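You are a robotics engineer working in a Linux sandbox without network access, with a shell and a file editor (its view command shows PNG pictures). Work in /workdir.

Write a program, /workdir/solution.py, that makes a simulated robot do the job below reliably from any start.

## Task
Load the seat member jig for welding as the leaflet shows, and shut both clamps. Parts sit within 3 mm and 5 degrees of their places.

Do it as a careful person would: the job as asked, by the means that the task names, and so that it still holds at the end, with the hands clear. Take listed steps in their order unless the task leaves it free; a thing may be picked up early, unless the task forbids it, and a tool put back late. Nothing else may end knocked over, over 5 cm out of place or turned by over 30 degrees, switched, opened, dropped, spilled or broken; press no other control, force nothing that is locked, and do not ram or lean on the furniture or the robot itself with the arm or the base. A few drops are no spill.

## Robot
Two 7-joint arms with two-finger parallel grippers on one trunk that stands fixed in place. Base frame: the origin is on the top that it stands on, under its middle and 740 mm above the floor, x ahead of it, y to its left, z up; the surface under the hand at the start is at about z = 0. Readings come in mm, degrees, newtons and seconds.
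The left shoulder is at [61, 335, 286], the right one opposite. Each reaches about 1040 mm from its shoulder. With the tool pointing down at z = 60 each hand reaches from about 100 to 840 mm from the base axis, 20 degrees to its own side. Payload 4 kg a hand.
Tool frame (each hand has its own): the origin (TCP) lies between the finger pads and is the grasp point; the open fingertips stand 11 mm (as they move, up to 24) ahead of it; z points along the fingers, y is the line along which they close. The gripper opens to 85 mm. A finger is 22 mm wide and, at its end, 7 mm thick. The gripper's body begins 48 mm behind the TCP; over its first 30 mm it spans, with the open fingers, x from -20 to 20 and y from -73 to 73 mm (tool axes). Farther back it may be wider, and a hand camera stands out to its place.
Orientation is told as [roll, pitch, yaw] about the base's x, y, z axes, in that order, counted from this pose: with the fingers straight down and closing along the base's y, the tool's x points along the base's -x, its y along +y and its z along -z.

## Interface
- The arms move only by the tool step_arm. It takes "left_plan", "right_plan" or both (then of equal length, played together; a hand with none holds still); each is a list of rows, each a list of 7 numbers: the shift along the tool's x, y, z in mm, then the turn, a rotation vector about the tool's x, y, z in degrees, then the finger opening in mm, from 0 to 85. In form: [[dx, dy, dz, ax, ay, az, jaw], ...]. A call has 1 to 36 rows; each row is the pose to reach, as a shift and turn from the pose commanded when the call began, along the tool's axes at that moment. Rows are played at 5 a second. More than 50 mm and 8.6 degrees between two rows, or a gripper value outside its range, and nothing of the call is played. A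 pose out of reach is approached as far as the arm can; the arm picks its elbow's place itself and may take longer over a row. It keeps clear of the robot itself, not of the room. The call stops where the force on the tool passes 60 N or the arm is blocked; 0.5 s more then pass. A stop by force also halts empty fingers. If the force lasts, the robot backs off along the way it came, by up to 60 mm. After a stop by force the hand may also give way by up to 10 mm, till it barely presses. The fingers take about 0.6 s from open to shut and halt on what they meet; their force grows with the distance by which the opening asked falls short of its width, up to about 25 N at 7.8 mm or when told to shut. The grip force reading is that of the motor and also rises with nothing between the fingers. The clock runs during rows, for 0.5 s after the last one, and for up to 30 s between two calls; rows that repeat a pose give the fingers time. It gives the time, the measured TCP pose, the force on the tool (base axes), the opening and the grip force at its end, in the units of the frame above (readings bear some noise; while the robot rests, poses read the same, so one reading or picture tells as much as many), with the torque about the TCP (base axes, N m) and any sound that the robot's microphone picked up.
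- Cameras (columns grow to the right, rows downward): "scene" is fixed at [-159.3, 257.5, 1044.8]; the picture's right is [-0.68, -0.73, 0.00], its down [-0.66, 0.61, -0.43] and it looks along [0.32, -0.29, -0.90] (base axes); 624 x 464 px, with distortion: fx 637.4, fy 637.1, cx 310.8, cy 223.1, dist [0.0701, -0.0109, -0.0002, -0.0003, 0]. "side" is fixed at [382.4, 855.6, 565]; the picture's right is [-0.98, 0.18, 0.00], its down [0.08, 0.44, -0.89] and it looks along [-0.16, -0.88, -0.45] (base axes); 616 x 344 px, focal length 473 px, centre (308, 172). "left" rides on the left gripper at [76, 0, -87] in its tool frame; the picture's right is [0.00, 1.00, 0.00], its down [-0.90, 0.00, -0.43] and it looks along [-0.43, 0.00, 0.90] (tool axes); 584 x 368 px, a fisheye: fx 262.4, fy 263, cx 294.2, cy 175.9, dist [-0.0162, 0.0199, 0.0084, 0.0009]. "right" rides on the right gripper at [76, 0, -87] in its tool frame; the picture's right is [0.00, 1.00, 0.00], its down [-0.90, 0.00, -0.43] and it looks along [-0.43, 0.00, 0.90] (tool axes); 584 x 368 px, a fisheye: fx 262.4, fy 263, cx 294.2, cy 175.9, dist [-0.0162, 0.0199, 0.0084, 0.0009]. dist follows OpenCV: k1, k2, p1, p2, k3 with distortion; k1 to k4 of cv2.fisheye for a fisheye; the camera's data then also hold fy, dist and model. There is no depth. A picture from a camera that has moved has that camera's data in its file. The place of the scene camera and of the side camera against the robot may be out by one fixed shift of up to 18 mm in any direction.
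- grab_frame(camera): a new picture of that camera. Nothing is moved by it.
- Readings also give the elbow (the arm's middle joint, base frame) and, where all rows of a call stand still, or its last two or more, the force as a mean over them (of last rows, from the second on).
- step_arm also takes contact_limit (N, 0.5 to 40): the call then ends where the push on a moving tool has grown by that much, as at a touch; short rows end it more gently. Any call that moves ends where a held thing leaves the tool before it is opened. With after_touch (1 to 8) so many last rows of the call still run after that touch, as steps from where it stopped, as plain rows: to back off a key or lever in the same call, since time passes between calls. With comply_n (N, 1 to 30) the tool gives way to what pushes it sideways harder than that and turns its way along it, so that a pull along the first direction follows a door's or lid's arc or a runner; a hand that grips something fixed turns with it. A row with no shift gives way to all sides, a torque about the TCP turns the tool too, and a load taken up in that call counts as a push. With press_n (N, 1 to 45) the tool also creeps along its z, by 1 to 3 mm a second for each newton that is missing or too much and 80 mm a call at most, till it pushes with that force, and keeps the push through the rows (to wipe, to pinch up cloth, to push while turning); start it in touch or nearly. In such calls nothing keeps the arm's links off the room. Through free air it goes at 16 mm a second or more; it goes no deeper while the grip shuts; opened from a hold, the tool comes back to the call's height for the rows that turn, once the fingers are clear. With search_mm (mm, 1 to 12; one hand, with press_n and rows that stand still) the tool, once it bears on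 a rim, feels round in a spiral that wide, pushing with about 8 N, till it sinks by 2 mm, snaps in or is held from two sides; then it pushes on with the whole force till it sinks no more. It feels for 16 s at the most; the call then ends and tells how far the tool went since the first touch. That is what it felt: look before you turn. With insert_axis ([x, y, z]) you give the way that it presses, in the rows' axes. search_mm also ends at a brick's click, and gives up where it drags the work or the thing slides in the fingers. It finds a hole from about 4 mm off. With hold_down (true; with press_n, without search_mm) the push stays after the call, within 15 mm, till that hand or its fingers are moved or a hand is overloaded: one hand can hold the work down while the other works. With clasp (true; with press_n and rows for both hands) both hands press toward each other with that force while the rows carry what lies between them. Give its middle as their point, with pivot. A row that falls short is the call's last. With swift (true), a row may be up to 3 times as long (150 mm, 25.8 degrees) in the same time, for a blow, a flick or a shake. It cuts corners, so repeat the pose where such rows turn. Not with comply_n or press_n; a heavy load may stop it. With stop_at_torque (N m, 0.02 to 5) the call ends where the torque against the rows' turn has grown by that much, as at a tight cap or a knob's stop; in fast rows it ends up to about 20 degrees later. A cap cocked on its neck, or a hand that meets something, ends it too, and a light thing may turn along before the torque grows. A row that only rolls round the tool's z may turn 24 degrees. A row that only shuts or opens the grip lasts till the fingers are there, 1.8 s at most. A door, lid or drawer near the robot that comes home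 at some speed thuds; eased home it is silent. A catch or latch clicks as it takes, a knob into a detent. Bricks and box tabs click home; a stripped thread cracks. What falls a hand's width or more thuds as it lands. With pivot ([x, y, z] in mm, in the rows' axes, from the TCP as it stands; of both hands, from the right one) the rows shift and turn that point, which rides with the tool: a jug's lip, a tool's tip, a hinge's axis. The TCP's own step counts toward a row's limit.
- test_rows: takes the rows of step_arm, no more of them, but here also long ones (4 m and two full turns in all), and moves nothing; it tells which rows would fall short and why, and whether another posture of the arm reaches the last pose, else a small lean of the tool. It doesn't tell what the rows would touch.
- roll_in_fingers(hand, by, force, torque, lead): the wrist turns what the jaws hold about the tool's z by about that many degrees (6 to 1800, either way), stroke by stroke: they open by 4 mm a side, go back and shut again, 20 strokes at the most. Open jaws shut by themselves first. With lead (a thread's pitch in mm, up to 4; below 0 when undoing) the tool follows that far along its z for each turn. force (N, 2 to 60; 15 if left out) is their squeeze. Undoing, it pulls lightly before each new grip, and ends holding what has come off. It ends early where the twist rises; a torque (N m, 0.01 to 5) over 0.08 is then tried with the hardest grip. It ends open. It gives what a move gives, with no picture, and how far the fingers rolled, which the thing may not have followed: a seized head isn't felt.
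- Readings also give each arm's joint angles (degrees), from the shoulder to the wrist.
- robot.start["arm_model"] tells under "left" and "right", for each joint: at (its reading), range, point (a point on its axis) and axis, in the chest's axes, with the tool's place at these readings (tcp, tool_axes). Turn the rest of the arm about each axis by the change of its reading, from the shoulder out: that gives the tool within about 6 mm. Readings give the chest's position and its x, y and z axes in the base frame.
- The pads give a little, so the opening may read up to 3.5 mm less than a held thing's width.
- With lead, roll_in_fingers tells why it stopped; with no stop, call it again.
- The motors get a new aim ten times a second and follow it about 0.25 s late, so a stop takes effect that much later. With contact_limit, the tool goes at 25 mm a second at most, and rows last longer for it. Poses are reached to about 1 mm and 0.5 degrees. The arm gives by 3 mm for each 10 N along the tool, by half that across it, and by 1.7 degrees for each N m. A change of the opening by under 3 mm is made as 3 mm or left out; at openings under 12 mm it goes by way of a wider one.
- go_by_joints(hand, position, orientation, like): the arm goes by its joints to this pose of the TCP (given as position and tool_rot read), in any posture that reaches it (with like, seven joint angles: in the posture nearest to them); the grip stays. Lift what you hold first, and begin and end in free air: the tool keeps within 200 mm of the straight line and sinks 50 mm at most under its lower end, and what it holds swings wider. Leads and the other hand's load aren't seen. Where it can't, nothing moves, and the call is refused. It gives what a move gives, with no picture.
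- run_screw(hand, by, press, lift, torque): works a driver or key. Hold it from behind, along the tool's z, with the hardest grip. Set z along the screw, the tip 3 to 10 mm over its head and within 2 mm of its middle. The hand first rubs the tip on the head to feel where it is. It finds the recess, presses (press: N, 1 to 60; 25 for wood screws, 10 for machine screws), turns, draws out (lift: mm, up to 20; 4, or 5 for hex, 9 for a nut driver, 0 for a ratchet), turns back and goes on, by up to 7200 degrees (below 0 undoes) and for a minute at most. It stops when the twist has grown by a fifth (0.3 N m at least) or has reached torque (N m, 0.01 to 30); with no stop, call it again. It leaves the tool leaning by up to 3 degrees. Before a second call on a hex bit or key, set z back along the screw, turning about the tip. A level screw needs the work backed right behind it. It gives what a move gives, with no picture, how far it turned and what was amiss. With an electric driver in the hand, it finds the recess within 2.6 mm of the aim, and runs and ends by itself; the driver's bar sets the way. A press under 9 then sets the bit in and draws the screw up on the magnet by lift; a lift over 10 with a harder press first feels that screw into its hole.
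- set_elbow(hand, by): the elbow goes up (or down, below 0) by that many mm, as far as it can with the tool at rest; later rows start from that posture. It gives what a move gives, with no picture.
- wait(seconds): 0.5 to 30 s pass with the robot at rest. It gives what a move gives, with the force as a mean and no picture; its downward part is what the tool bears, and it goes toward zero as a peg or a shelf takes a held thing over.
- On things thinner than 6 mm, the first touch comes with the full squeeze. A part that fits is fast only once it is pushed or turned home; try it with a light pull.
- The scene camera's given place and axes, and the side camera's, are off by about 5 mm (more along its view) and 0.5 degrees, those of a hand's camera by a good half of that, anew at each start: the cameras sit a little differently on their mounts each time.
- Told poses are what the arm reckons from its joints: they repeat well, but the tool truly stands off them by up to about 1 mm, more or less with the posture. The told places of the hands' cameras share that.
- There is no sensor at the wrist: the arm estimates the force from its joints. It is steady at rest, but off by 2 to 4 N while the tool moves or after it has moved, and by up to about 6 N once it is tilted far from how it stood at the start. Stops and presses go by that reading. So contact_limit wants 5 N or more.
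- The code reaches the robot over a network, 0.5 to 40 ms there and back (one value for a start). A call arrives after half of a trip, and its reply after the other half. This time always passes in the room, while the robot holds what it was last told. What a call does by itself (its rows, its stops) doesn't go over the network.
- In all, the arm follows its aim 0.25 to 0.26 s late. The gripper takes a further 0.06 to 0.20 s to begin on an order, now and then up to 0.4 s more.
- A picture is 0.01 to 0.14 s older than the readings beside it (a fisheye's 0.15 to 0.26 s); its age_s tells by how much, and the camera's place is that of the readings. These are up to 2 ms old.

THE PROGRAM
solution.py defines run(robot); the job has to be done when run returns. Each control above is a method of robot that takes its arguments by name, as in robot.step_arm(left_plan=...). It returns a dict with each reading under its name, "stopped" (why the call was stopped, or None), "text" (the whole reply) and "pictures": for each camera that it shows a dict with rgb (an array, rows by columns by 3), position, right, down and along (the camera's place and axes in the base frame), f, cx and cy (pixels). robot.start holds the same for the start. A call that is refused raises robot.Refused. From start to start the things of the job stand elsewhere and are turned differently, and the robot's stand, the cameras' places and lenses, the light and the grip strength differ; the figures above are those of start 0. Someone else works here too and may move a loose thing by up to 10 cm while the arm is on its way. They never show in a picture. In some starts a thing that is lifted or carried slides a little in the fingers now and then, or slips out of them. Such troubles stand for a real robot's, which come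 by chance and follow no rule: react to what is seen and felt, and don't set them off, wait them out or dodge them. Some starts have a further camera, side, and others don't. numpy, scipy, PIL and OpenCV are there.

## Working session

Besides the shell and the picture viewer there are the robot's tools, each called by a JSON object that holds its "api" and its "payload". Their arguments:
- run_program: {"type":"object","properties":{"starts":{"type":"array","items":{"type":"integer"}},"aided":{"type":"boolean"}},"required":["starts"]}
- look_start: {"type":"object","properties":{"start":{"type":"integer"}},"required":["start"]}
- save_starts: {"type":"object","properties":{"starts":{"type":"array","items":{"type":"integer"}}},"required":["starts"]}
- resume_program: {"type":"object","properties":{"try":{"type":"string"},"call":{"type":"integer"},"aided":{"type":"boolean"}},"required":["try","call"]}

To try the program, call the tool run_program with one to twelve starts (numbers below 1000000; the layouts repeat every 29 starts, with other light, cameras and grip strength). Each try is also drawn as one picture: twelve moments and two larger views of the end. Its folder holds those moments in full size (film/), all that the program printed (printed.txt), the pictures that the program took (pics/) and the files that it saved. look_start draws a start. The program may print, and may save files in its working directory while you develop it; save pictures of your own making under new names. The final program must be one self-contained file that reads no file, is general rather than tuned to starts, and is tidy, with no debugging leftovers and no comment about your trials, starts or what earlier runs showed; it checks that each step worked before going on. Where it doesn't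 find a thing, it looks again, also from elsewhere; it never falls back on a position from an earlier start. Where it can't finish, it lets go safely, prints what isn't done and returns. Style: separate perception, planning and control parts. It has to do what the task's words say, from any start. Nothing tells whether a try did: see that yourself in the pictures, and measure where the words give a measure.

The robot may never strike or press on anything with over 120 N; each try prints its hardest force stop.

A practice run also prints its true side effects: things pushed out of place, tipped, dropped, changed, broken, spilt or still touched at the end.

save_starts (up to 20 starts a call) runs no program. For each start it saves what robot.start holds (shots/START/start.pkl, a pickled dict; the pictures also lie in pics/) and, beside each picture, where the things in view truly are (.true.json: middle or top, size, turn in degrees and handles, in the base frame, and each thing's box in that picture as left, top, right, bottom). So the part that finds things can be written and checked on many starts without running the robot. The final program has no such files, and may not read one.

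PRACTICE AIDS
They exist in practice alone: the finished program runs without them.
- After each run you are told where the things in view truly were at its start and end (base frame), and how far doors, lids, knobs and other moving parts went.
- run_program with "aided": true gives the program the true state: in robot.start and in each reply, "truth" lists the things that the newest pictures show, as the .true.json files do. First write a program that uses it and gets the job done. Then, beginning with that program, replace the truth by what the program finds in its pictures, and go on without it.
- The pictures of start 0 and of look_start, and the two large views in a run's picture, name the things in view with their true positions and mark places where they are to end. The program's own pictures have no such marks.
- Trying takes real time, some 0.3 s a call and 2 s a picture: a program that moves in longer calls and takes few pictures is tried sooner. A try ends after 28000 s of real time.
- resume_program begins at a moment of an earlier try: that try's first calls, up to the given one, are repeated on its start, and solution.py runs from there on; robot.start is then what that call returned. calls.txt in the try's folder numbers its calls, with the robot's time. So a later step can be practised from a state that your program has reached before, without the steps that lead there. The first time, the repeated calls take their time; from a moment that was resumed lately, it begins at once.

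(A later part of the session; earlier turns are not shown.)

```bash
cd /workdir; cat dev/a_models.py dev/b1_views.py
```

```text
"""Load the seat member jig as its leaflet shows, and shut both clamps.

The leaflet's steps: the channel over the four pins, a weld nut on each white
pin, the angle bracket on the pin by the red clamp with its upright toward the
middle, the bridge bracket on the pin by the yellow clamp, both clamps shut.

The file has five parts: shapes, perception, planning, control and the job.
Lengths are in mm and angles in degrees; a pose is a 4 x 4 matrix.
"""
import heapq
import itertools
import time
from dataclasses import dataclass, replace
from functools import lru_cache

import cv2
import numpy as np
from scipy import ndimage
from scipy.sparse import csgraph
from scipy.spatial.transform import Rotation

HANDS = ("left", "right")


# =============================================================================
# Shapes: poses, and models of the jig, the parts and the gripper
# =============================================================================

UP = np.array([0.0, 0.0, 1.0])
FINGERS_DOWN = np.diag([-1.0, 1.0, -1.0, 1.0])


def pose(position=(0, 0, 0), rpy=(0, 0, 0)):
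    result = np.eye(4)
    result[:3, :3] = Rotation.from_euler("xyz", rpy, degrees=True).as_matrix()
    result[:3, 3] = position
    return result


def tool_pose(position, rpy):
    """The pose of a tool whose orientation is given as the robot tells it."""
    return pose(position, rpy) @ FINGERS_DOWN


def tool_rpy(tool):
    return Rotation.from_matrix((tool @ FINGERS_DOWN)[:3, :3]).as_euler("xyz", degrees=True)


def twist(values):
    """A pose from a shift and a rotation vector."""
    result = np.eye(4)
    result[:3, :3] = Rotation.from_rotvec(values[3:], degrees=True).as_matrix()
    result[:3, 3] = values[:3]
    return result


def twist_of(frame):
    return np.r_[frame[:3, 3], Rotation.from_matrix(frame[:3, :3]).as_rotvec(degrees=True)]


def inverse(frame):
    result = np.eye(4)
    result[:3, :3] = frame[:3, :3].T
    result[:3, 3] = -frame[:3, :3].T @ frame[:3, 3]
    return result


def shifted(frame, shift):
    result = frame.copy()
    result[:3, 3] += shift
    return result


def transform(frame, points):
    return np.asarray(points, float) @ frame[:3, :3].T + frame[:3, 3]


def separation(first, second):
    """The distance and the angle between two poses."""
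    step = twist_of(inverse(first) @ second)
    return np.linalg.norm(step[:3]), np.linalg.norm(step[3:])


def unit(vectors):
    return vectors / (np.linalg.norm(vectors, axis=-1, keepdims=True) + 1e-9)


def wrap(angle):
    return (angle + 180) % 360 - 180


def heading(vector):
    return np.degrees(np.arctan2(vector[1], vector[0]))


def direction(angle):
    return np.array([np.cos(np.radians(angle)), np.sin(np.radians(angle)), 0.0])


class Solid:
    """A convex body between two parallel polygons with equally many corners."""

    def __init__(self, corners):
        self.corners = corners = np.asarray(corners, float)
        n = len(corners) // 2
        faces = [(i, (i + 1) % n, i + n) for i in range(n)]
        faces += [(k, k + n // 3, k + 2 * n // 3) for k in (0, n)]
        a, b, c = corners[np.array(faces).T]
        normals = unit(np.cross(b - a, c - a))
        self.normals = normals * np.sign(np.sum((a - corners.mean(0)) * normals, 1))[:, None]
        self.offsets = np.sum(self.normals * a, 1)
        self.edges = [edge for i in range(n) for edge in (
            (i, (i + 1) % n, i, n), (i + n, (i + 1) % n + n, i, n + 1), (i, i + n, i, (i - 1) % n))]
        self.low, self.high = corners.min(0), corners.max(0)

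    def moved(self, frame):
        return Solid(transform(frame, self.corners))

    def distance(self, points):
        """A lower bound of the distance to the body; below 0 inside it."""
        return (self.normals @ points.T - self.offsets[:, None]).max(0)

    def ray_entry(self, eye, points):
        """How far toward each point a ray from the eye enters the body, as a fraction."""
        rate = (points - eye) @ self.normals.T
        crossing = (self.offsets - self.normals @ eye) / np.where(rate == 0, 1e-9, rate)
        entry = np.where(rate < 0, crossing, -np.inf).max(1)
        leave = np.where(rate < 0, np.inf, crossing).min(1)
        return np.where((entry < leave) & (leave > 0), entry, np.inf)

    def edge_points(self, spacing):
        return np.vstack([np.linspace(a, b, int(np.linalg.norm(b - a) / spacing) + 2)
                          for a, b in (self.corners[list(edge[:2])] for edge in self.edges)])


def prism(polygon, axis, start, end):
    polygon = np.asarray(polygon, float)
    return Solid(np.vstack([np.insert(polygon, axis, level, 1) for level in (start, end)]))


def rectangle(x0, x1, y0, y1):
    return np.array([(x0, y0), (x1, y0), (x1, y1), (x0, y1)], float)


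def box(x0, x1, y0, y1, z0, z1):
    return prism(rectangle(x0, x1, y0, y1), 2, z0, z1)


def circle(x, radius, corners=16):
    angles = (np.arange(corners) + 0.5) * 2 * np.pi / corners
    return np.c_[x + radius * np.cos(angles), radius * np.sin(angles)]


def at_height(polygon, z):
    return np.insert(polygon, 2, z, 1)


def in_box(columns, low, high):
    """For points given as columns, whether each lies between these corners."""
    return np.all((columns > low[:, None]) & (columns < high[:, None]), 0)


class Shape:
    """Solids, and the rims of holes or labels on their faces, sampled along their edges.

    To an eye within creases_within of it, the edges between two visible faces count as outline too.
    """

    def __init__(self, solids, rims=(), spacing=3.0, creases_within=0.0):
        self.solids, self.creases_within = solids, creases_within
        edges = [(*solid.corners[[a, b]], *solid.normals[[f, g]], False)
                 for solid in solids for a, b, f, g in solid.edges]
        for rim, normal in rims:
            edges += [(a, b, normal, normal, True) for a, b in zip(rim, np.roll(rim, -1, 0))]
        samples = []
        for a, b, first, second, is_rim in edges:
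            count = max(1, int(np.linalg.norm(b - a) / spacing))
            samples += [np.r_[a + (b - a) * (k + 0.5) / count, unit(b - a), first, second, is_rim]
                        for k in range(count)]
        samples = np.array(samples)
        self.points, self.tangents, self.first_face, self.second_face = np.split(samples[:, :12], 4, 1)
        self.is_rim = samples[:, 12] > 0
        self.corners = np.vstack([solid.corners for solid in solids])
        self.starts = np.cumsum([len(solid.corners) for solid in solids])[:-1]
        self.low, self.high = self.corners.min(0), self.corners.max(0)
        self.middle, self.radius = (self.low + self.high) / 2, np.linalg.norm(self.high - self.low) / 2
        across = 0.3 * (self.first_face - self.second_face)
        self.is_crease = np.minimum(self.distance(self.points + across), self.distance(self.points - across)) > 0

    def ray_entry(self, eye, points):
        return np.min([solid.ray_entry(eye, points) for solid in self.solids], 0)

    def distance(self, points, within=25.0):
        """The distance from each point to the shape, where that is small."""
        result, columns = np.full(len(points), within), points.T.copy()
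        close = np.flatnonzero(in_box(columns, self.low - within, self.high + within))
        columns = columns.take(close, 1)
        for solid in self.solids if len(close) else ():
            near = close[in_box(columns, solid.low - within, solid.high + within)]
            if len(near):
                result[near] = np.minimum(result[near], solid.distance(points.take(near, 0)))
        return result

    def outline(self, eye):
        """The samples that an eye sees as an outline or a rim."""
        sight = eye - self.points
        first, second = np.sum(sight * self.first_face, 1) > 0, np.sum(sight * self.second_face, 1) > 0
        if np.linalg.norm(eye - self.middle) < self.creases_within:
            chosen = np.flatnonzero((first | second) & (self.is_crease | self.is_rim))
            beside = self.points[chosen] + 0.1 * (self.first_face[chosen] + self.second_face[chosen])
            return chosen[self.ray_entry(eye, beside) > 1]
        chosen = np.flatnonzero(np.where(self.is_rim, first, first != second))
        outward = unit(np.cross(self.tangents[chosen], sight[chosen]))
        faces = self.first_face[chosen] + self.second_face[chosen]
        outward *= np.sign(np.sum(outward * faces, 1))[:, None]
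        beside = self.points[chosen] + np.where(self.is_rim[chosen, None], 0.1 * faces, 0.4 * outward)
        behind = np.where(self.is_rim[chosen], 0.0, 3.0) / np.linalg.norm(sight[chosen], axis=1)
        return chosen[self.ray_entry(eye, beside) > 1 + behind]


def holes(centres, radii, bottom, top):
    """Both rims of each hole through a level face."""
    return [(at_height(circle(x, radius), z), side * UP)
            for x, radius in zip(centres, radii) for z, side in ((bottom, -1), (top, 1))]


# The jig's frame lies under its middle: x runs from the red clamp to the yellow one.
PLATE_TOP, REST_TOP, SHEET = 16.0, 36.0, 2.7
PIN_X = (-94.0, -36.0, 2.0, 72.0)
PIN_TOP = (63.0, 58.0, 58.0, 81.0)
PIN_TAPER = 8.0
PIVOT_X, PIVOT_Z = 172.0, 66.0
CLAMP_OPEN = 95.0
CLAMP_SIDES = {"red": -1, "yellow": 1}
HANDLE_START, HANDLE_END, HANDLE_RADIUS = 36.0, 94.0, 9.2
LABEL = rectangle(-75.3, 75.3, -60.3, -41.7)


def clamp_mount(side):
    """The frame of a clamp's pivot in the jig's frame; its x points away from the middle."""
    return pose((side * PIVOT_X, 0, PIVOT_Z), (0, 0, 0 if side > 0 else 180))


def build_jig():
    solids = [box(-204.7, 204.7, -64.8, 64.8, 0, PLATE_TOP)]
    solids += [box(x - 10.7, x + 10.7, -23.8, 23.8, PLATE_TOP - 1, REST_TOP) for x in (-116, -17, 110)]
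    solids += [prism(circle(x, 9), 2, PLATE_TOP, 34) for x in (PIN_X[0], PIN_X[3])]
    for x, top in zip(PIN_X, PIN_TOP):
        solids.append(prism(circle(x, 5), 2, PLATE_TOP, top - PIN_TAPER))
        solids.append(Solid(np.vstack([at_height(circle(x, 5), top - PIN_TAPER), at_height(circle(x, 1.5), top)])))
    for side in CLAMP_SIDES.values():
        solids.append(box(side * 150.6, side * 195.7, -21.7, 21.7, PLATE_TOP, 38))
        solids.append(prism([(-20, -28), (20, -28), (8, 8.5), (-8, 8.5)], 1, -9, 9).moved(clamp_mount(side)))
    return Shape(solids, [(at_height(LABEL, PLATE_TOP), UP)], spacing=4.0)


JIG = build_jig()

# A clamp's lever, shut, about its pivot: handle, stem, arm, pad and the pad's screw.
LEVER = Shape([prism(circle(0, HANDLE_RADIUS, 8), 2, HANDLE_START, HANDLE_END),
               box(-7, 7, -4, 4, 0, HANDLE_START), box(-64, 6, -5.6, 5.6, -6, 6),
               prism(circle(-56, 6.5, 8), 2, -25, -15), prism(circle(-56, 3, 8), 2, -15, 16)])


@dataclass(frozen=True)
class Grip:
    """Two opposite faces by which a part can be held: their axis, and the box between them."""
    axis: int
    low: tuple
    high: tuple
    penalty: float = 0.0

    @property
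    def width(self):
        return self.high[self.axis] - self.low[self.axis]


@dataclass(frozen=True, eq=False)
class Kind:
    """A kind of part. It looks the same after a turn by period.

    lies lists how it can rest, and tumbles how it can be stood so that it tips over to upright.
    """
    name: str
    shape: Shape
    period: int
    grips: tuple
    lies: tuple
    tumbles: tuple = ()
    golden: bool = False

    def resting(self, lie, x, y, yaw, level=0.0):
        """Its pose when it rests in this way with its middle over (x, y)."""
        turned = pose(rpy=(0, 0, yaw)) @ pose(rpy=lie)
        middle = transform(turned, self.shape.middle)
        return shifted(turned, (x - middle[0], y - middle[1], level - transform(turned, self.shape.corners)[:, 2].min()))

    def height(self, lie):
        """How high its middle is when it rests in this way."""
        return transform(self.resting(lie, 0, 0, 0), self.shape.middle)[2]

    def twins(self, frame):
        return [frame @ pose(rpy=(0, 0, turn)) for turn in range(0, 360, self.period)]


UPRIGHT = (0, 0, 0)
CLOSE_BY = 210.0

CHANNEL = Kind(
    "channel",
    Shape([box(-130.3, 130.3, -29, 29, 0, SHEET)]
          + [box(-130.3, 130.3, side * (29 - SHEET), side * 29, 0, 15.7) for side in (-1, 1)],
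          holes(PIN_X, (5.4, 6.25, 6.25, 5.4), 0, SHEET), 3.0, CLOSE_BY),
    360, tuple(Grip(1, (x - 20, -29, 0), (x + 20, 29, 16), abs(x) / 8) for x in (0, -20, 20)),
    (UPRIGHT, (180, 0, 0), (90, 0, 0), (-90, 0, 0)))

NUT = Kind(
    "weld nut",
    Shape([box(-9.5, 9.5, -9.5, 9.5, 0, 9)], holes((0,), (5.4,), 0, 9), 1.5, np.inf),
    90, tuple(Grip(axis, (-9.5, -9.5, 0), (9.5, 9.5, 9)) for axis in range(3)),
    (UPRIGHT, (90, 0, 0)))

ANGLE_HOLE = 4.1
ANGLE = Kind(
    "angle bracket",
    Shape([box(-29, 29, -25.4, 25.4, 0, SHEET),
           prism([(-25.4, 0), (25.4, 0), (25.4, 23.2), (11.6, 41.6), (-11.6, 41.6), (-25.4, 23.2)], 0, 29 - SHEET, 29)],
          holes((ANGLE_HOLE,), (5.5,), 0, SHEET), 2.0, CLOSE_BY),
    360, (Grip(0, (29 - SHEET, -20, 17), (29, 20, 42)), Grip(1, (8, -25.5, 0), (40, 25.5, 23))),
    (UPRIGHT, (0, 90, 0), (90, 0, 0), (-90, 0, 0), (0, -144.5, 0)), ((0, 40, 0), (0, -50, 0)))

BRIDGE = Kind(
    "bridge bracket",
    Shape([box(-23.9, 23.9, -25.5, 25.5, 22, 24.5)]
          + [box(side * 21.4, side * 23.9, -25.5, 25.5, 0, 24.5) for side in (-1, 1)]
          + [box(side * 21.4, side * 48.2, -25.5, 25.5, 0, 2.5) for side in (-1, 1)],
          holes((0,), (5.4,), 22, 24.5), 2.0, CLOSE_BY),
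    180, (Grip(0, (-24, -25, 3), (24, 25, 25)), Grip(1, (-24, -25.5, 0), (24, 25.5, 25))),
    (UPRIGHT, (180, 0, 0), (90, 0, 0)), ((0, 60, 0), (0, -60, 0)), golden=True)

KINDS = (CHANNEL, BRIDGE, ANGLE, NUT)
CHANNEL_FLOOR = REST_TOP + SHEET


@dataclass(frozen=True, eq=False)
class Seat:
    """A part's place in the jig's frame, and how far above it the part is clear of its pins."""
    name: str
    kind: Kind
    place: np.ndarray
    entry: float


SEATS = (
    Seat("the channel", CHANNEL, pose((0, 0, REST_TOP)), PIN_TOP[3] - REST_TOP),
    Seat("the first weld nut", NUT, pose((PIN_X[1], 0, CHANNEL_FLOOR)), PIN_TOP[1] - CHANNEL_FLOOR),
    Seat("the second weld nut", NUT, pose((PIN_X[2], 0, CHANNEL_FLOOR)), PIN_TOP[2] - CHANNEL_FLOOR),
    Seat("the angle bracket", ANGLE, pose((PIN_X[0] - ANGLE_HOLE, 0, CHANNEL_FLOOR)), PIN_TOP[0] - CHANNEL_FLOOR),
    Seat("the bridge bracket", BRIDGE, pose((PIN_X[3], 0, CHANNEL_FLOOR)), PIN_TOP[3] - CHANNEL_FLOOR - 22))


# The robot's trunk: its foot, and the mast that leans back from it with the head on top.
TRUNK_FOOT = [prism(circle(0, 48), 2, 0, 60), box(-45, 40, -36, 36, 60, 90), box(-125, 72, -27, 27, 85, 120)]
TRUNK = Shape(TRUNK_FOOT + [Solid(np.vstack([at_height(circle(0, 24, 8), 115), at_height(circle(-160, 24, 8), 740)])),
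                            box(-190, -40, -80, 80, 730, 880)], spacing=50.0)

JAW_OPEN = 85.0
HAND_EYE = (76.0, 0.0, -87.0)
PAD_HALF_WIDTH, PAD_LENGTH = 11.0, 37.5


def fingertip_reach(opening):
    """How far the fingertips stand ahead of the TCP; they swing forward as they shut."""
    return float(np.interp(opening, (0, 20, 32, 45, 60, 72, 85), (24.0, 24.2, 23.6, 22.1, 19.2, 15.7, 10.9)))


@lru_cache(maxsize=None)
def gripper_solids(opening):
    """The gripper in the tool's frame, as pairs of a solid and the clearance that it should keep."""
    tip, inner = fingertip_reach(opening), opening / 2
    elbow_y, elbow_z = np.interp(opening, (0, 45, 85), (62, 67, 70)), np.interp(opening, (0, 45, 85), (-60, -73, -86))
    solids = [(box(-20, 20, -42, 42, -102, -48), 4.0), (box(-54, -30, -20, 20, -122, -81), 6.0),
              (box(62, 102, -18, 18, -118, -80), 6.0), (box(30, 84, -48, 48, -175, -145), 8.0),
              (prism(circle(0, 45, 8), 2, -310, -100), 8.0)]
    for side in (-1, 1):
        link = np.array([(inner + 2, tip - 39), (inner + 14, tip - 38), (inner + 31, tip - 44),
                         (elbow_y, elbow_z), (38, -95), (min(inner + 2, 15), -75)])
        solids += [(box(-11, 11, side * inner, side * (inner + 7.5), tip - PAD_LENGTH, tip), 1.0),
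                   (box(-8, 8, side * (inner + 7), side * (inner + 12.5), tip - 39, tip - 5.7), 0.5),
                   (prism(link * (side, 1), 0, -18, 18), 3.0)]
    return solids


@lru_cache(maxsize=None)
def gripper_shape(opening):
    return Shape([solid for solid, _ in gripper_solids(opening)], spacing=50.0)


# =============================================================================
# Perception: pictures, fitting shapes to their edges, finding things
# =============================================================================

class View:
    """One picture, with its camera's geometry. mounts holds each camera's correction."""

    def __init__(self, camera, picture, mounts, tool=None, opening=JAW_OPEN):
        self.camera, self.mounts, self.tool = camera, mounts, tool
        self.gripper = None if tool is None else gripper_shape(round(opening))
        self.rgb = np.asarray(picture["rgb"], np.float32)
        self.lens = {key: picture.get(key) for key in ("f", "fy", "cx", "cy", "dist", "model")}
        self.told = np.eye(4)
        axes = np.column_stack([picture["right"], picture["down"], picture["along"]])
        self.told[:3, :3] = Rotation.from_matrix(axes).as_matrix()
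        self.told[:3, 3] = picture["position"]
        self.tones = np.sqrt(self.rgb * 255 + 800)
        self.usable = self._usable_pixels()
        self.bare = self._bare_table()

    @property
    def frame(self):
        return self.told @ twist(self.mounts.get(self.camera, np.zeros(6)))

    @property
    def eye(self):
        return self.frame[:3, 3]

    def project(self, points):
        """Pixel coordinates of points in the base frame; far outside for what is out of sight."""
        x, y, z = np.moveaxis(transform(inverse(self.frame), points), -1, 0)
        lens, k = self.lens, self.lens["dist"]
        if lens["model"] == "fisheye":
            radius = np.hypot(x, y) + 1e-9
            angle = np.minimum(np.arctan2(radius, z), 1.5)
            scale = angle * np.polyval([k[3], k[2], k[1], k[0], 1], angle ** 2) / radius
            a, b = x * scale, y * scale
        else:
            depth = np.maximum(z, np.hypot(x, y) / 1.5 + 1e-9)
            a, b = x / depth, y / depth
            if k is not None:
                r2 = a * a + b * b
                scale = np.polyval([k[4], k[1], k[0], 1], r2)
                a, b = (a * scale + 2 * k[2] * a * b + k[3] * (r2 + 2 * a * a),
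                        b * scale + k[2] * (r2 + 2 * b * b) + 2 * k[3] * a * b)
        return np.stack([lens["f"] * a + lens["cx"], (lens["fy"] or lens["f"]) * b + lens["cy"]], -1)

    def pixel_size(self, point):
        """How many mm one pixel spans at this point."""
        return np.linalg.norm(point - self.eye) / self.lens["f"]

    def sees(self, points):
        return sample(self.usable, self.project(points)) > 0.5

    def _usable_pixels(self):
        """1 inside the lens's circle and beside the hand's own fingers."""
        usable = np.zeros(self.rgb.shape[:2], np.uint8)
        usable[2:-2, 2:-2] = 1
        if self.lens["model"] == "fisheye":
            rows, columns = np.indices(usable.shape)
            usable[np.hypot(columns - self.lens["cx"], rows - self.lens["cy"]) > 1.06 * self.lens["f"]] = 0
        if self.gripper is not None:
            margin = 2 if self.camera in self.mounts else 20
            for solid in self.gripper.solids:
                if solid.high[2] > -50:
                    pixels = self.project(transform(self.tool, solid.edge_points(10)))
                    hull = cv2.convexHull(np.round(pixels).astype(np.int32))
                    cv2.fillConvexPoly(usable, hull, 0)
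                    cv2.polylines(usable, [hull], True, 0, 2 * margin)
        return usable.astype(np.float32)

    def _bare_table(self):
        """From 0 on things to 1 on the bare green table top; metal that mirrors it is darker."""
        logs = np.log(cv2.GaussianBlur(self.rgb, (0, 0), 0.6) + 20)
        red, green, blue = np.moveaxis(logs, -1, 0)
        greenness = np.minimum(green - red, green - blue + 0.15)
        like_table = (greenness > 0.15) & (green - blue < 0.33) & (green - blue > 0.05) & (self.usable > 0)
        if like_table.sum() < 500:
            return np.zeros_like(self.usable)
        by_colour = (greenness - np.median(greenness[like_table]) + 0.16) / 0.14
        by_brightness = (green - np.median(green[like_table]) + 0.5) / 0.2
        return np.clip(np.minimum(by_colour, by_brightness) + 0.5, 0, 1).astype(np.float32)


def sample(image, pixels, smooth=cv2.INTER_LINEAR):
    """The image's values at these pixel coordinates; 0 outside of it."""
    flat = np.reshape(pixels, (-1, 2)).astype(np.float32)
    padded = np.pad(flat, ((0, 512 - len(flat) % 512), (0, 0))).reshape(-1, 512, 2)
    values = cv2.remap(image, padded, None, smooth)
    return values.reshape(-1, *image.shape[2:])[:len(flat)].reshape(*np.shape(pixels)[:-1], *image.shape[2:])


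def level_grid(corner, size, step, z=0.0):
    """Points of a level grid; its first index runs along y and its second along x."""
    x, y = np.meshgrid(corner[0] + step * np.arange(size[0]), corner[1] + step * np.arange(size[1]))
    return np.stack([x, y, np.full_like(x, z, float)], -1)


@dataclass
class Edges:
    """A shape's outline in one view, and the picture's edges that were found beside it."""
    view: View
    points: np.ndarray
    normals: np.ndarray
    found: np.ndarray
    weights: np.ndarray
    is_rim: np.ndarray

    def misses(self, frame):
        return np.sum((self.found - self.view.project(transform(frame, self.points))) * self.normals, 1)

    def hits(self, frame):
        """From 0 to 1, how well each point lies on its edge; blur may make a dark hole look smaller."""
        misses = self.misses(frame)
        if self.is_rim.any():
            misses -= self.is_rim * np.clip(np.median(misses[self.is_rim]), -1.2, 0)
        slack = np.hypot(1.0, np.where(self.is_rim, 0.8, 0.45) / self.view.pixel_size(frame[:3, 3]))
        return self.weights * np.exp(-(misses / slack) ** 2)


def is_unhidden(eye, points, hiders):
    """For each point, whether none of these pairs of shape and pose stands between it and the eye."""
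    before, unhidden = points + 2 * unit(eye - points), np.ones(len(points), bool)
    for shape, frame in hiders:
        unhidden &= shape.ray_entry(transform(inverse(frame), eye), transform(inverse(frame), before)) > 1
    return unhidden


def find_edges(view, shape, frame, reach, hiders=()):
    """Look for the picture's edges up to reach pixels beside the shape's outline."""
    eye = view.eye
    chosen = shape.outline(transform(inverse(frame), eye))
    points = transform(frame, shape.points[chosen])
    visible = view.sees(points) & is_unhidden(eye, points, hiders)
    chosen, points = chosen[visible], points[visible]
    pixels = view.project(points)
    along = unit(view.project(points + 0.5 * shape.tangents[chosen] @ frame[:3, :3].T) - pixels)
    normals = np.c_[-along[:, 1], along[:, 0]]
    steps = np.arange(-reach - 1, reach + 1.01, 0.25)
    lines = pixels[:, None] + normals[:, None] * steps[:, None]
    profile = np.mean([sample(view.tones, lines + k * along[:, None], cv2.INTER_CUBIC) for k in (-1, 0, 1)], 0)
    contrast = np.linalg.norm(profile[:, 6:] - profile[:, :-6], axis=2)
    before, here, after, steps = contrast[:, :-2], contrast[:, 1:-1], contrast[:, 2:], steps[4:-4]
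    merit = np.where((here > before) & (here >= after), here * np.exp(-(steps / reach) ** 2), 0)
    best = np.arange(len(merit)), merit.argmax(1)
    bend = np.minimum(before[best] - 2 * here[best] + after[best], -1e-6)
    offsets = steps[best[1]] + np.clip(0.125 * (before[best] - after[best]) / bend, -0.25, 0.25)
    weights = np.where(merit[best] > 0, np.clip((here[best] - 4) / 8, 0, 1), 0)
    return Edges(view, shape.points[chosen], normals, pixels + normals * offsets[:, None], weights,
                 shape.is_rim[chosen])


def twist_rates(edges, frame, about):
    """How fast each outline point crosses its edge as the shape shifts and turns in the frame about."""
    points = transform(frame, edges.points)
    pixels = edges.view.project(points)
    rates = np.column_stack([np.sum((edges.view.project(points + 0.1 * axis) - pixels) * edges.normals, 1) / 0.1
                             for axis in about[:3, :3].T])
    return np.hstack([rates, np.radians(np.cross(transform(inverse(about), points), rates))])


ON_TABLE = np.array([20.0, 20.0, 1e-3, 1e-3, 1e-3, 20.0])
MOUNT_DOUBT = np.array([4.0, 4.0, 4.0, 0.35, 0.35, 0.35])
EDGE_DOUBT = 2.0


def fit_shape(views, shape, frame, reaches, doubt=ON_TABLE, axes=None, hiders=(), calibrate=()):
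    """Move the shape till its outline lies on the pictures' edges.

    doubt tells how far it may shift along and turn about the frame axes (by default
    the base's axes at its middle). The mounts of the cameras named in calibrate are
    fitted along with it.
    """
    axes = pose(transform(frame, shape.middle)) if axes is None else axes
    mounts = views[0].mounts
    placed = lambda values: axes @ twist(values[:6]) @ inverse(axes) @ frame
    values = np.concatenate([np.zeros(6)] + [mounts.get(camera, np.zeros(6)) for camera in calibrate])
    stiffness = (EDGE_DOUBT / np.concatenate([doubt] + [MOUNT_DOUBT] * len(calibrate))) ** 2
    for reach in reaches:
        now, blocks = placed(values), []
        for view in views:
            edges = find_edges(view, shape, now, reach, hiders)
            rates = np.zeros((len(edges.points), len(values)))
            rates[:, :6] = twist_rates(edges, now, axes)
            if view.camera in calibrate:
                first = 6 + 6 * calibrate.index(view.camera)
                rates[:, first:first + 6] = -twist_rates(edges, now, view.frame)
            blocks.append((rates, edges.misses(now), edges.weights))
        rates, misses, weights = (np.concatenate(column) for column in zip(*blocks))
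        step = np.zeros(len(values))
        for spread in reach * np.array([1.0, 0.6, 0.4, 0.3, 0.25, 0.25]):
            robust = weights / (1 + ((misses - rates @ step) / spread) ** 2)
            step = np.linalg.solve(rates.T @ (rates * robust[:, None]) + np.diag(stiffness),
                                   rates.T @ (robust * misses) - stiffness * values)
        values = values + step
        for index, camera in enumerate(calibrate):
            mounts[camera] = values[6 + 6 * index:12 + 6 * index]
    return placed(values)


def edge_support(views, shape, frame, hiders=()):
    """The share of the shape's visible outline and rims that lies on edges; the worse of the two counts more."""
    found = [find_edges(view, shape, frame, 2.5, hiders) for view in views]
    hits = np.concatenate([edges.hits(frame) for edges in found])
    is_rim = np.concatenate([edges.is_rim for edges in found])
    if len(hits) < 12:
        return 0.0
    shares = [hits[group].mean() for group in (is_rim, ~is_rim) if group.sum() >= 6]
    return float(0.6 * min(shares) + 0.4 * np.mean(shares))


def spot_jig(views):
    """The jig's rough pose, from its blue plate and its yellow label and blocks; None if unseen."""
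    step, corner, half = 5.0, (-300.0, -1000.0), 45
    grid = level_grid(corner, (280, 400), step, PLATE_TOP)
    blue, yellow, weight = (np.zeros(grid.shape[:2], np.float32) for _ in range(3))
    for view in views:
        pixels = view.project(grid)
        red_, green_, blue_ = np.moveaxis(np.log(sample(view.rgb, pixels) + 20), -1, 0)
        seen = sample(view.usable, pixels)
        blue += seen * ((blue_ - red_ > 0.3) & (blue_ - green_ > 0.15))
        yellow += seen * ((red_ - blue_ > 0.6) & (green_ - blue_ > 0.45))
        weight += seen
    blue, yellow = blue / np.maximum(weight, 1), yellow / np.maximum(weight, 1)
    best = (0.0, None)
    around = level_grid((-half * step,) * 2, (2 * half + 1,) * 2, step)
    for yaw in range(0, 360, 3):
        x, y, _ = np.moveaxis(transform(pose(rpy=(0, 0, -yaw)), around), -1, 0)
        plate, rim = (abs(x) < 205) & (abs(y) < 65), (abs(x) < 220) & (abs(y) < 80)
        label = (abs(x) < 75) & (abs(y + 51) < 9)
        blocks = (abs(abs(x) - PIVOT_X) < 23) & (abs(y) < 22)
        mean = lambda mask: (mask / mask.sum()).astype(np.float32)
        score = (cv2.filter2D(blue, -1, mean(plate & ~label & ~blocks) - mean(rim & ~plate))
                 + cv2.filter2D(yellow, -1, 0.5 * mean(label) + 0.3 * mean(blocks) - 0.8 * mean(plate)))
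        if score.max() > best[0]:
            x, y, _ = grid[np.unravel_index(score.argmax(), score.shape)]
            best = (score.max(), pose((x, y, 0), (0, 0, yaw)))
    return best[1] if best[0] > 0.4 else None
```

```bash
cd /workdir; cat dev/b2_parts.py dev/b2b_fallen.py
```

```text
class Plan:
    """A level patch of cells, on which views and shapes are laid out as seen from an eye."""

    def __init__(self, centre, half, step, z):
        self.step, self.z, self.size = step, z, 2 * int(half / step) + 1
        self.corner = np.asarray(centre[:2]) - step * (self.size // 2)
        self.cells = level_grid(self.corner, (self.size, self.size), step, z)

    def locate(self, points, eye):
        """Column and row of the cells that the eye sees in line with these points."""
        sight = points - eye
        return (eye[:2] + sight[..., :2] * (self.z - eye[2]) / np.minimum(sight[..., 2:], -10) - self.corner) / self.step

    def shadow(self, shape, frame, eye):
        """1 on the cells that the eye sees in line with the shape."""
        mask = np.zeros((self.size, self.size), np.uint8)
        spots = np.int32(8 * self.locate(transform(frame, shape.corners), eye))
        for corners in np.split(spots, shape.starts):
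            cv2.fillConvexPoly(mask, cv2.convexHull(corners), 1, shift=3)
        return mask

    def evidence(self, view, known):
        """1 where the view shows a thing, -1 where it shows bare table; and where it can tell."""
        pixels = view.project(self.cells)
        told = sample(view.usable, pixels)
        for shape, frame in known:
            told *= 1 - cv2.dilate(self.shadow(shape, frame, view.eye), np.ones((3, 3)))
        return (1 - 2 * sample(view.bare, pixels)) * told, told


def match_silhouettes(plan, layers, kind, lie, count):
    """The best few rough poses of a part with its middle on the plan. layers pairs each eye with its evidence."""
    centre = plan.cells[plan.size // 2, plan.size // 2]
    posed = lambda point, yaw: kind.resting(lie, *point[:2], yaw, plan.z - kind.height(lie))
    radius = kind.shape.radius
    stamp = Plan(centre, 1.15 * radius + 4 * plan.step, plan.step, plan.z)
    yaws = np.linspace(0, kind.period if lie == UPRIGHT else 360, int(kind.period * radius / plan.step / 90) + 4,
                       endpoint=False)
    scores = np.zeros((len(yaws), plan.size, plan.size), np.float32)
    for score, frame in zip(scores, (posed(centre, yaw) for yaw in yaws)):
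        for eye, evidence in layers:
            body = stamp.shadow(kind.shape, frame, eye)
            inner, outer = body - cv2.erode(body, np.ones((5, 5))), cv2.dilate(body, np.ones((5, 5))) - body
            kernel = 0.2 * body / body.sum() + 0.3 * inner / inner.sum() - 0.5 * outer / max(outer.sum(), 1)
            score += cv2.filter2D(evidence, -1, kernel.astype(np.float32), borderType=cv2.BORDER_CONSTANT)
    width = max(3, int(radius / plan.step / 2))
    peaks = np.argwhere((scores == ndimage.maximum_filter(scores, (len(yaws) // 8 + 2, width, width), mode="wrap"))
                        & (scores > 0.25 * len(layers)))
    peaks = peaks[np.argsort(-scores[tuple(peaks.T)])[:count]]
    return [(scores[k, row, column] / len(layers), posed(plan.cells[row, column], yaws[k])) for k, row, column in peaks]


def best_views(views, point, known, count):
    """The views that show a place most sharply and from above."""
    def merit(view):
        clear = is_unhidden(view.eye, point[None], known)[0]
        around = point + np.array([direction(angle) for angle in range(0, 360, 45)]) * 25
        return clear * view.sees(around).mean() ** 2 * unit(view.eye - point)[2] ** 2 / view.pixel_size(point)
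    merits = np.array([merit(view) for view in views])
    return [views[k] for k in np.argsort(-merits)[:count] if merits[k] > 0.3 * merits.max()]


def has_its_colour(views, kind, frame):
    """Whether the thing at this pose is golden or grey, as its kind should be."""
    points = transform(frame, 0.7 * (kind.shape.points - kind.shape.middle) + kind.shape.middle)
    colours = np.vstack([sample(view.rgb, view.project(points))[view.sees(points)] for view in views])
    if not len(colours):
        return False
    red, green, blue = np.log(colours + 20).T
    golden = np.mean((red - blue > 0.35) & (green - blue > 0.25))
    coloured = np.mean(abs(red - blue) > 0.45)
    return golden > 0.3 if kind.golden else coloured < 0.4


SURE = 0.5


@dataclass(eq=False)
class Sighting:
    """A part that was seen, and how well it fitted the pictures."""
    kind: Kind
    frame: np.ndarray
    score: float

    @property
    def middle(self):
        return transform(self.frame, self.kind.shape.middle)


def inspect_place(views, kind, lie, centre, spread, known):
    """The best fit of a part that lies within spread of a place; None if there is none."""
    height = kind.height(lie)
    views = best_views(views, np.r_[centre[:2], height], known, 4)
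    if not views:
        return None
    plan = Plan(centre, spread + 1.2 * kind.shape.radius, 0.7 + kind.shape.radius / 45, height)
    layers = [(view.eye, plan.evidence(view, known)[0]) for view in views]
    sightings = []
    for match, rough in match_silhouettes(plan, layers, kind, lie, 1 + 3 * kind.period // 360):
        frame = fit_shape(views, kind.shape, rough, (5, 3, 2, 2), hiders=known)
        if has_its_colour(views, kind, frame):
            support = edge_support(views, kind.shape, frame, known)
            sightings.append(Sighting(kind, frame, 0.35 * match + 0.65 * support))
    return max(sightings, key=lambda sighting: sighting.score, default=None)


def find_parts(views, kind, lies, centre, spread, known, wanted=1):
    """Up to so many parts of a kind that the views show on the table within spread of a place."""
    plan = Plan(centre, spread + kind.shape.radius, 2 + kind.shape.radius / 40, 5.0)
    total, weight = np.zeros((2, plan.size, plan.size), np.float32)
    for view in views:
        evidence, told = plan.evidence(view, known)
        sight = view.eye - plan.cells
        trust = np.float32((sight[..., 2] / np.linalg.norm(sight, axis=2)) ** 4 * view.lens["f"] / sight[..., 2])
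        total += trust * evidence
        weight += trust * told
    overhead = [(np.r_[centre[:2], 1e5], total / (weight + 0.02))]
    places, sightings = [], []
    roughs = [found for lie in lies for found in match_silhouettes(plan, overhead, kind, lie, 60)]
    for _, rough in sorted(roughs, key=lambda found: -found[0]):
        place = transform(rough, kind.shape.middle)
        taken = places + [sighting.middle for sighting in sightings]
        if np.linalg.norm((place - centre)[:2]) > spread or any(np.linalg.norm(place - other) < 20 for other in taken):
            continue
        places.append(place)
        fits = filter(None, (inspect_place(views, kind, lie, place, 20, known) for lie in lies))
        best = max(fits, key=lambda sighting: sighting.score, default=None)
        if best and best.score > SURE and all(np.linalg.norm(best.middle - other.middle) > 15 for other in sightings):
            sightings.append(best)
        if len(sightings) == wanted or len(places) == wanted + 5:
            break
    return sightings


def share_shown(view, kind, frame, known):
    """The share of a part's outline in this view that other things don't hide."""
    seen, in_picture = (len(find_edges(view, kind.shape, frame, 2, hiders).points) for hiders in (known, ()))
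    return seen / max(in_picture, 1)


# How far a part may shift and turn from where it is expected.
AS_SEEN = np.array([1.0, 1.0, 0.3, 1e-3, 1e-3, 3.0])
GRIPPED = np.array([1.0, 0.4, 0.3, 1e-3, 1e-3, 0.7])
IN_FINGERS = np.array([0.5, 0.4, 4.0, 0.7, 2.0, 0.7])
ON_PINS = np.array([0.5, 0.5, 0.3, 0.5, 0.5, 5.0])
ON_PIVOT = np.array([0.3, 0.3, 0.3, 1e-3, 10.0, 1e-3])


def confirm_part(view, part, known):
    """The part's pose from close by; None if the view shows that it is no longer where it was seen."""
    if share_shown(view, part.kind, part.frame, known) < 0.6:
        return part.frame
    frame = fit_shape([view], part.kind.shape, part.frame, (8, 5, 3, 2), AS_SEEN, hiders=known)
    distance, angle = separation(part.frame, frame)
    in_place = distance < 6 and angle < 10 and edge_support([view], part.kind.shape, frame, known) > 0.35
    return frame if in_place else None


def fit_in_fingers(view, kind, frame, guesses, doubt, known):
    """The best fit of a part between the fingers from guesses of how it has moved; and its support."""
    closing = view.tool[:3, 1]
    axes = pose(transform(view.tool, (0, 0, 17)), (np.degrees(np.arcsin(closing[2])), 0, heading(closing) - 90))
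    fits = []
    for guess in guesses:
        moved = axes @ twist(guess) @ inverse(axes) @ frame
        fitted = fit_shape([view], kind.shape, moved, (6, 4, 3, 2), doubt, axes, known)
        fits.append((edge_support([view], kind.shape, fitted, known) - 0.07 * np.count_nonzero(guess), fitted))
    return max(fits, key=lambda fit: fit[0])[::-1]


def fit_gripped(view, kind, frame, known, is_square):
    """The pose of a part that the fingers have just shut on; None if it isn't near where it is expected."""
    if share_shown(view, kind, frame, known) < 0.6:
        return frame
    turns = (0,) if is_square else (-45, -36, -27, -18, -9, 9, 18, 27, 36, 45)
    guesses = [(push, 0, 0, 0, 0, turn) for push in range(-25, 26, 5) for turn in turns]
    frame, support = fit_in_fingers(view, kind, frame, guesses, GRIPPED, known)
    return frame if support > 0.35 else None


def fit_held(view, kind, held, known):
    """A held part's pose in the tool's frame, where it may have slid down or tipped; a heavy one may tip far."""
    def best_of(pushes, tips):
        guesses = [(push, 0, -drop, 0, tip, 0) for push, drop, tip in itertools.product(pushes, (0, 4, 8, -4), tips)]
        return fit_in_fingers(view, kind, view.tool @ held, guesses, IN_FINGERS, known)

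    frame, support = best_of((0,), range(-16, 17, 8))
    if support < 0.62 and kind is not NUT:
        frame, support = best_of((0, -3, 3, -6, 6), range(-42, 43, 7))
    return inverse(view.tool) @ frame if support > 0.38 else held


def is_on_pins(frame, goal):
    """Whether a part is so far down on its pins that it settles at its goal when it is let go."""
    step = twist_of(inverse(goal) @ frame)
    return np.linalg.norm(step[:2]) < 3 and abs(step[2]) < 7 and np.linalg.norm(step[3:]) < 4.5


def fit_seated(views, kind, goal, known):
    """How well the views bear out a part on the pins of this goal, and its pose; a nut may have turned there."""
    turns = range(-40, 41, 10) if kind is NUT else (0,)
    fits = [fit_shape(views, kind.shape, goal @ pose(rpy=(0, 0, turn)), (4, 3, 2, 2), ON_PINS, hiders=known)
            for turn in turns]
    return max(((edge_support(views, kind.shape, frame, known), frame) for frame in fits), key=lambda fit: fit[0])


def lever_angle(views, mount, known):
    """How far a clamp's lever stands open."""
    fits = []
    for angle in range(0, 100, 8):
        frame = fit_shape(views, LEVER, mount @ pose(rpy=(0, angle, 0)), (6, 4, 2), ON_PIVOT, mount, known)
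        fits.append((edge_support(views, LEVER, frame, known), twist_of(inverse(mount) @ frame)[4]))
    return max(fits)[1]


def is_gone(views, part):
    """Whether the views show bare table where a part lay."""
    points = transform(part.frame, 0.8 * (part.kind.shape.points - part.kind.shape.middle) + part.kind.shape.middle)
    bare = np.concatenate([sample(view.bare, view.project(points))[view.sees(points)] for view in views])
    return len(bare) > len(points) / 2 and bare.mean() > 0.7


def strange_edges(view, known, blur):
    """Maps of the edges that no known thing accounts for, one for each of 16 ways they may run.

    A crowd of edges, as in print, counts for little.
    """
    smooth = cv2.GaussianBlur(view.tones, (0, 0), 0.7)
    sharp = smooth - cv2.GaussianBlur(view.tones, (0, 0), 2.5)
    slopes = np.sum((cv2.Sobel(sharp, cv2.CV_32F, 1, 0) + 1j * cv2.Sobel(sharp, cv2.CV_32F, 0, 1)) ** 2, 2)
    chosen = cv2.Canny(np.uint8(np.clip(smooth, 0, 255)), 12, 20, L2gradient=True)
    for shape, frame in known:
        points = transform(frame, shape.points)
        pieces = points[:, None] + [[-2.0], [2.0]] * (shape.tangents @ frame[:3, :3].T)[:, None]
        pixels = view.project(pieces[is_unhidden(view.eye, points, known)])
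        cv2.polylines(chosen, list(np.int32(np.round(pixels))), False, 0)
    strength = (chosen > 0) * cv2.erode(view.usable, np.ones((5, 5))) * np.clip((np.sqrt(abs(slopes)) - 8) / 16, 0, 1)
    field = ndimage.gaussian_filter(strength * slopes / (abs(slopes) + 1e-9), blur) * 2.5 * blur
    field /= np.maximum(abs(field), 1)
    maps = [np.float32(np.maximum(-(field * np.exp(-2j * np.pi * k / 16)).real, 0)) for k in range(16)]
    return [layer - cv2.GaussianBlur(layer, (0, 0), 4 * blur) for layer in maps]


def even_directions(count):
    """So many directions, spread evenly over the sphere from top to bottom."""
    z, turn = np.linspace(1, -1, count), np.pi * (3 - np.sqrt(5)) * np.arange(count)
    return np.c_[np.sqrt(1 - z * z) * np.cos(turn), np.sqrt(1 - z * z) * np.sin(turn), z]


def edge_volumes(views, cells, step, directions, known):
    """For each direction and cell, how well the views bear out a strange edge that runs there that way."""
    total, count = np.zeros((len(directions), *cells.shape[:3]), np.float32), np.zeros(cells.shape[:3], np.float32)
    for view in views:
        pixels, blur = view.project(cells), 0.75 * step / view.pixel_size(cells.mean((0, 1, 2)))
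        found = np.stack([sample(layer, pixels) for layer in strange_edges(view, known, blur)])
        rates = np.complex64([(view.project(cells + axis) - pixels) @ (1, 1j) for axis in np.eye(3)])
        for volume, along in zip(total, np.float32(directions)):
            way = np.round(np.angle(np.tensordot(along, rates, 1)) * len(found) / np.pi).astype(int) % len(found)
            volume += np.take_along_axis(found, way[None], 0)[0]
        count += sample(view.usable, pixels)
    total /= np.maximum(count, len(views) / 2)
    return total


def gaps_to(known, points):
    """How far each point is from the table and from the known things; below 0 inside them."""
    return np.min([points[:, 2]] + [shape.distance(transform(inverse(frame), points)) for shape, frame in known], 0)


def all_turns(kind):
    """Turns of a part that cover all the ways in which it can look different, about 12 degrees apart."""
    for up, yaw in itertools.product(even_directions(260), range(0, 360, 12)):
        if heading(up) % 360 < kind.period and (kind is not NUT or up[2] > -0.1):
            yield pose(rpy=(0, -np.degrees(np.arccos(up[2])), yaw)) @ pose(rpy=(0, 0, -heading(up)))


FALLEN_HEIGHT = 75.0
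ANY_WAY = np.full(6, 20.0)
LEVEL = np.array([20.0, 20.0, 20.0, 1e-3, 1e-3, 20.0])


def fallen_guesses(views, kind, centre, spread, known):
    """Rough poses of a part that may lie in any way, the best first, by trying all turns at all places."""
    shape, step = kind.shape, min(kind.shape.radius / 7, 6.0)
    border, size = int(shape.radius / step) + 2, (int(FALLEN_HEIGHT / step) + 1, *[2 * int(spread / step) + 1] * 2)
    corner = np.r_[centre[:2] - spread, 0.0]
    cells = corner + step * (np.moveaxis(np.indices(np.add(size, 2 * border))[::-1], 0, -1) - border)
    directions = even_directions(140)[:70]
    volumes = edge_volumes(views, cells, step, directions, known)
    volumes[:, gaps_to(known, cells.reshape(-1, 3)).reshape(cells.shape[:3]) < -0.8 * step] = -1
    toward_eyes, guesses = unit(np.mean([view.eye for view in views], 0) - centre), []
    for turn in all_turns(kind):
        chosen = shape.outline(shape.middle + 0.7 * CLOSE_BY * toward_eyes @ turn[:3, :3])
        chosen = chosen[np.linspace(0, len(chosen) - 1, 48).astype(int)]
        offsets = np.round(transform(turn, shape.points[chosen] - shape.middle) / step).astype(int) + border
        scores = np.zeros(size, np.float32)
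        for (x, y, z), k in zip(offsets, abs(transform(turn, shape.tangents[chosen]) @ directions.T).argmax(1)):
            scores += volumes[k, z:z + size[0], y:y + size[1], x:x + size[2]]
        for _ in range(2):
            best = np.array(np.unravel_index(scores.argmax(), size))
            guesses.append((scores.max(), pose(corner + step * best[::-1]) @ turn @ pose(-shape.middle)))
            scores[tuple(slice(max(0, k - 4), k + 5) for k in best)] = -np.inf
    return [frame for _, frame in sorted(guesses, key=lambda guess: -guess[0])]


def levelled(kind, frame):
    """The pose turned into the nearest of the part's ways of resting; None if none is near."""
    ups = np.array([twin[2, :3] for lie in kind.lies for twin in kind.twins(pose(rpy=lie))]) @ frame[:3, :3].T
    up, middle = ups[ups[:, 2].argmax()], pose(transform(frame, kind.shape.middle))
    if up[2] < np.cos(np.radians(15)):
        return None
    turn = unit(np.cross(up, UP)) * np.degrees(np.arccos(min(up[2], 1.0)))
    return middle @ twist(np.r_[0, 0, 0, turn]) @ inverse(middle) @ frame


def fallen_score(views, kind, frame, known):
    """How well the views bear out a part at this pose; 0 where it couldn't rest there."""
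    if abs(gaps_to(known, transform(frame, kind.shape.points)).min()) > 2.5 or not has_its_colour(views, kind, frame):
        return 0.0
    shown = np.mean([share_shown(view, kind, frame, known) for view in views])
    return min(1, shown + 0.25) * edge_support(views, kind.shape, frame, known)


def fit_fallen(views, kind, rough, known):
    """A part that may lie in any way, fitted from a rough pose; level, unless it clearly leans."""
    frame = fit_shape(views, kind.shape, rough, (6, 4, 3, 2, 2), ANY_WAY, hiders=known)
    fits = [Sighting(kind, frame, fallen_score(views, kind, frame, known) - 0.07)]
    level = levelled(kind, frame)
    if level is not None:
        level = fit_shape(views, kind.shape, level, (4, 3, 2), LEVEL, hiders=known)
        fits.append(Sighting(kind, level, fallen_score(views, kind, level, known)))
    return max(fits, key=lambda fit: fit.score)


def find_fallen(views, kind, centre, spread, known):
    """Up to three places near this one where a part seems to have fallen, also on the jig; the likeliest first."""
    is_near = lambda first, second: np.linalg.norm(first - second) < 0.5 * kind.shape.radius
    tried, fits, sightings = [], [], []
    for rough in fallen_guesses(views, kind, centre, spread, known):
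        place = transform(rough, kind.shape.middle)
        if len(tried) < 80 and sum(is_near(place, other) for other in tried) < 12:
            tried.append(place)
            fits.append(fit_fallen(views, kind, rough, known))
    for fit in sorted(fits, key=lambda fit: -fit.score):
        if fit.score > 0.45 and not any(is_near(fit.middle, other.middle) for other in sightings):
            sightings.append(fit)
    return sightings[:3]
```

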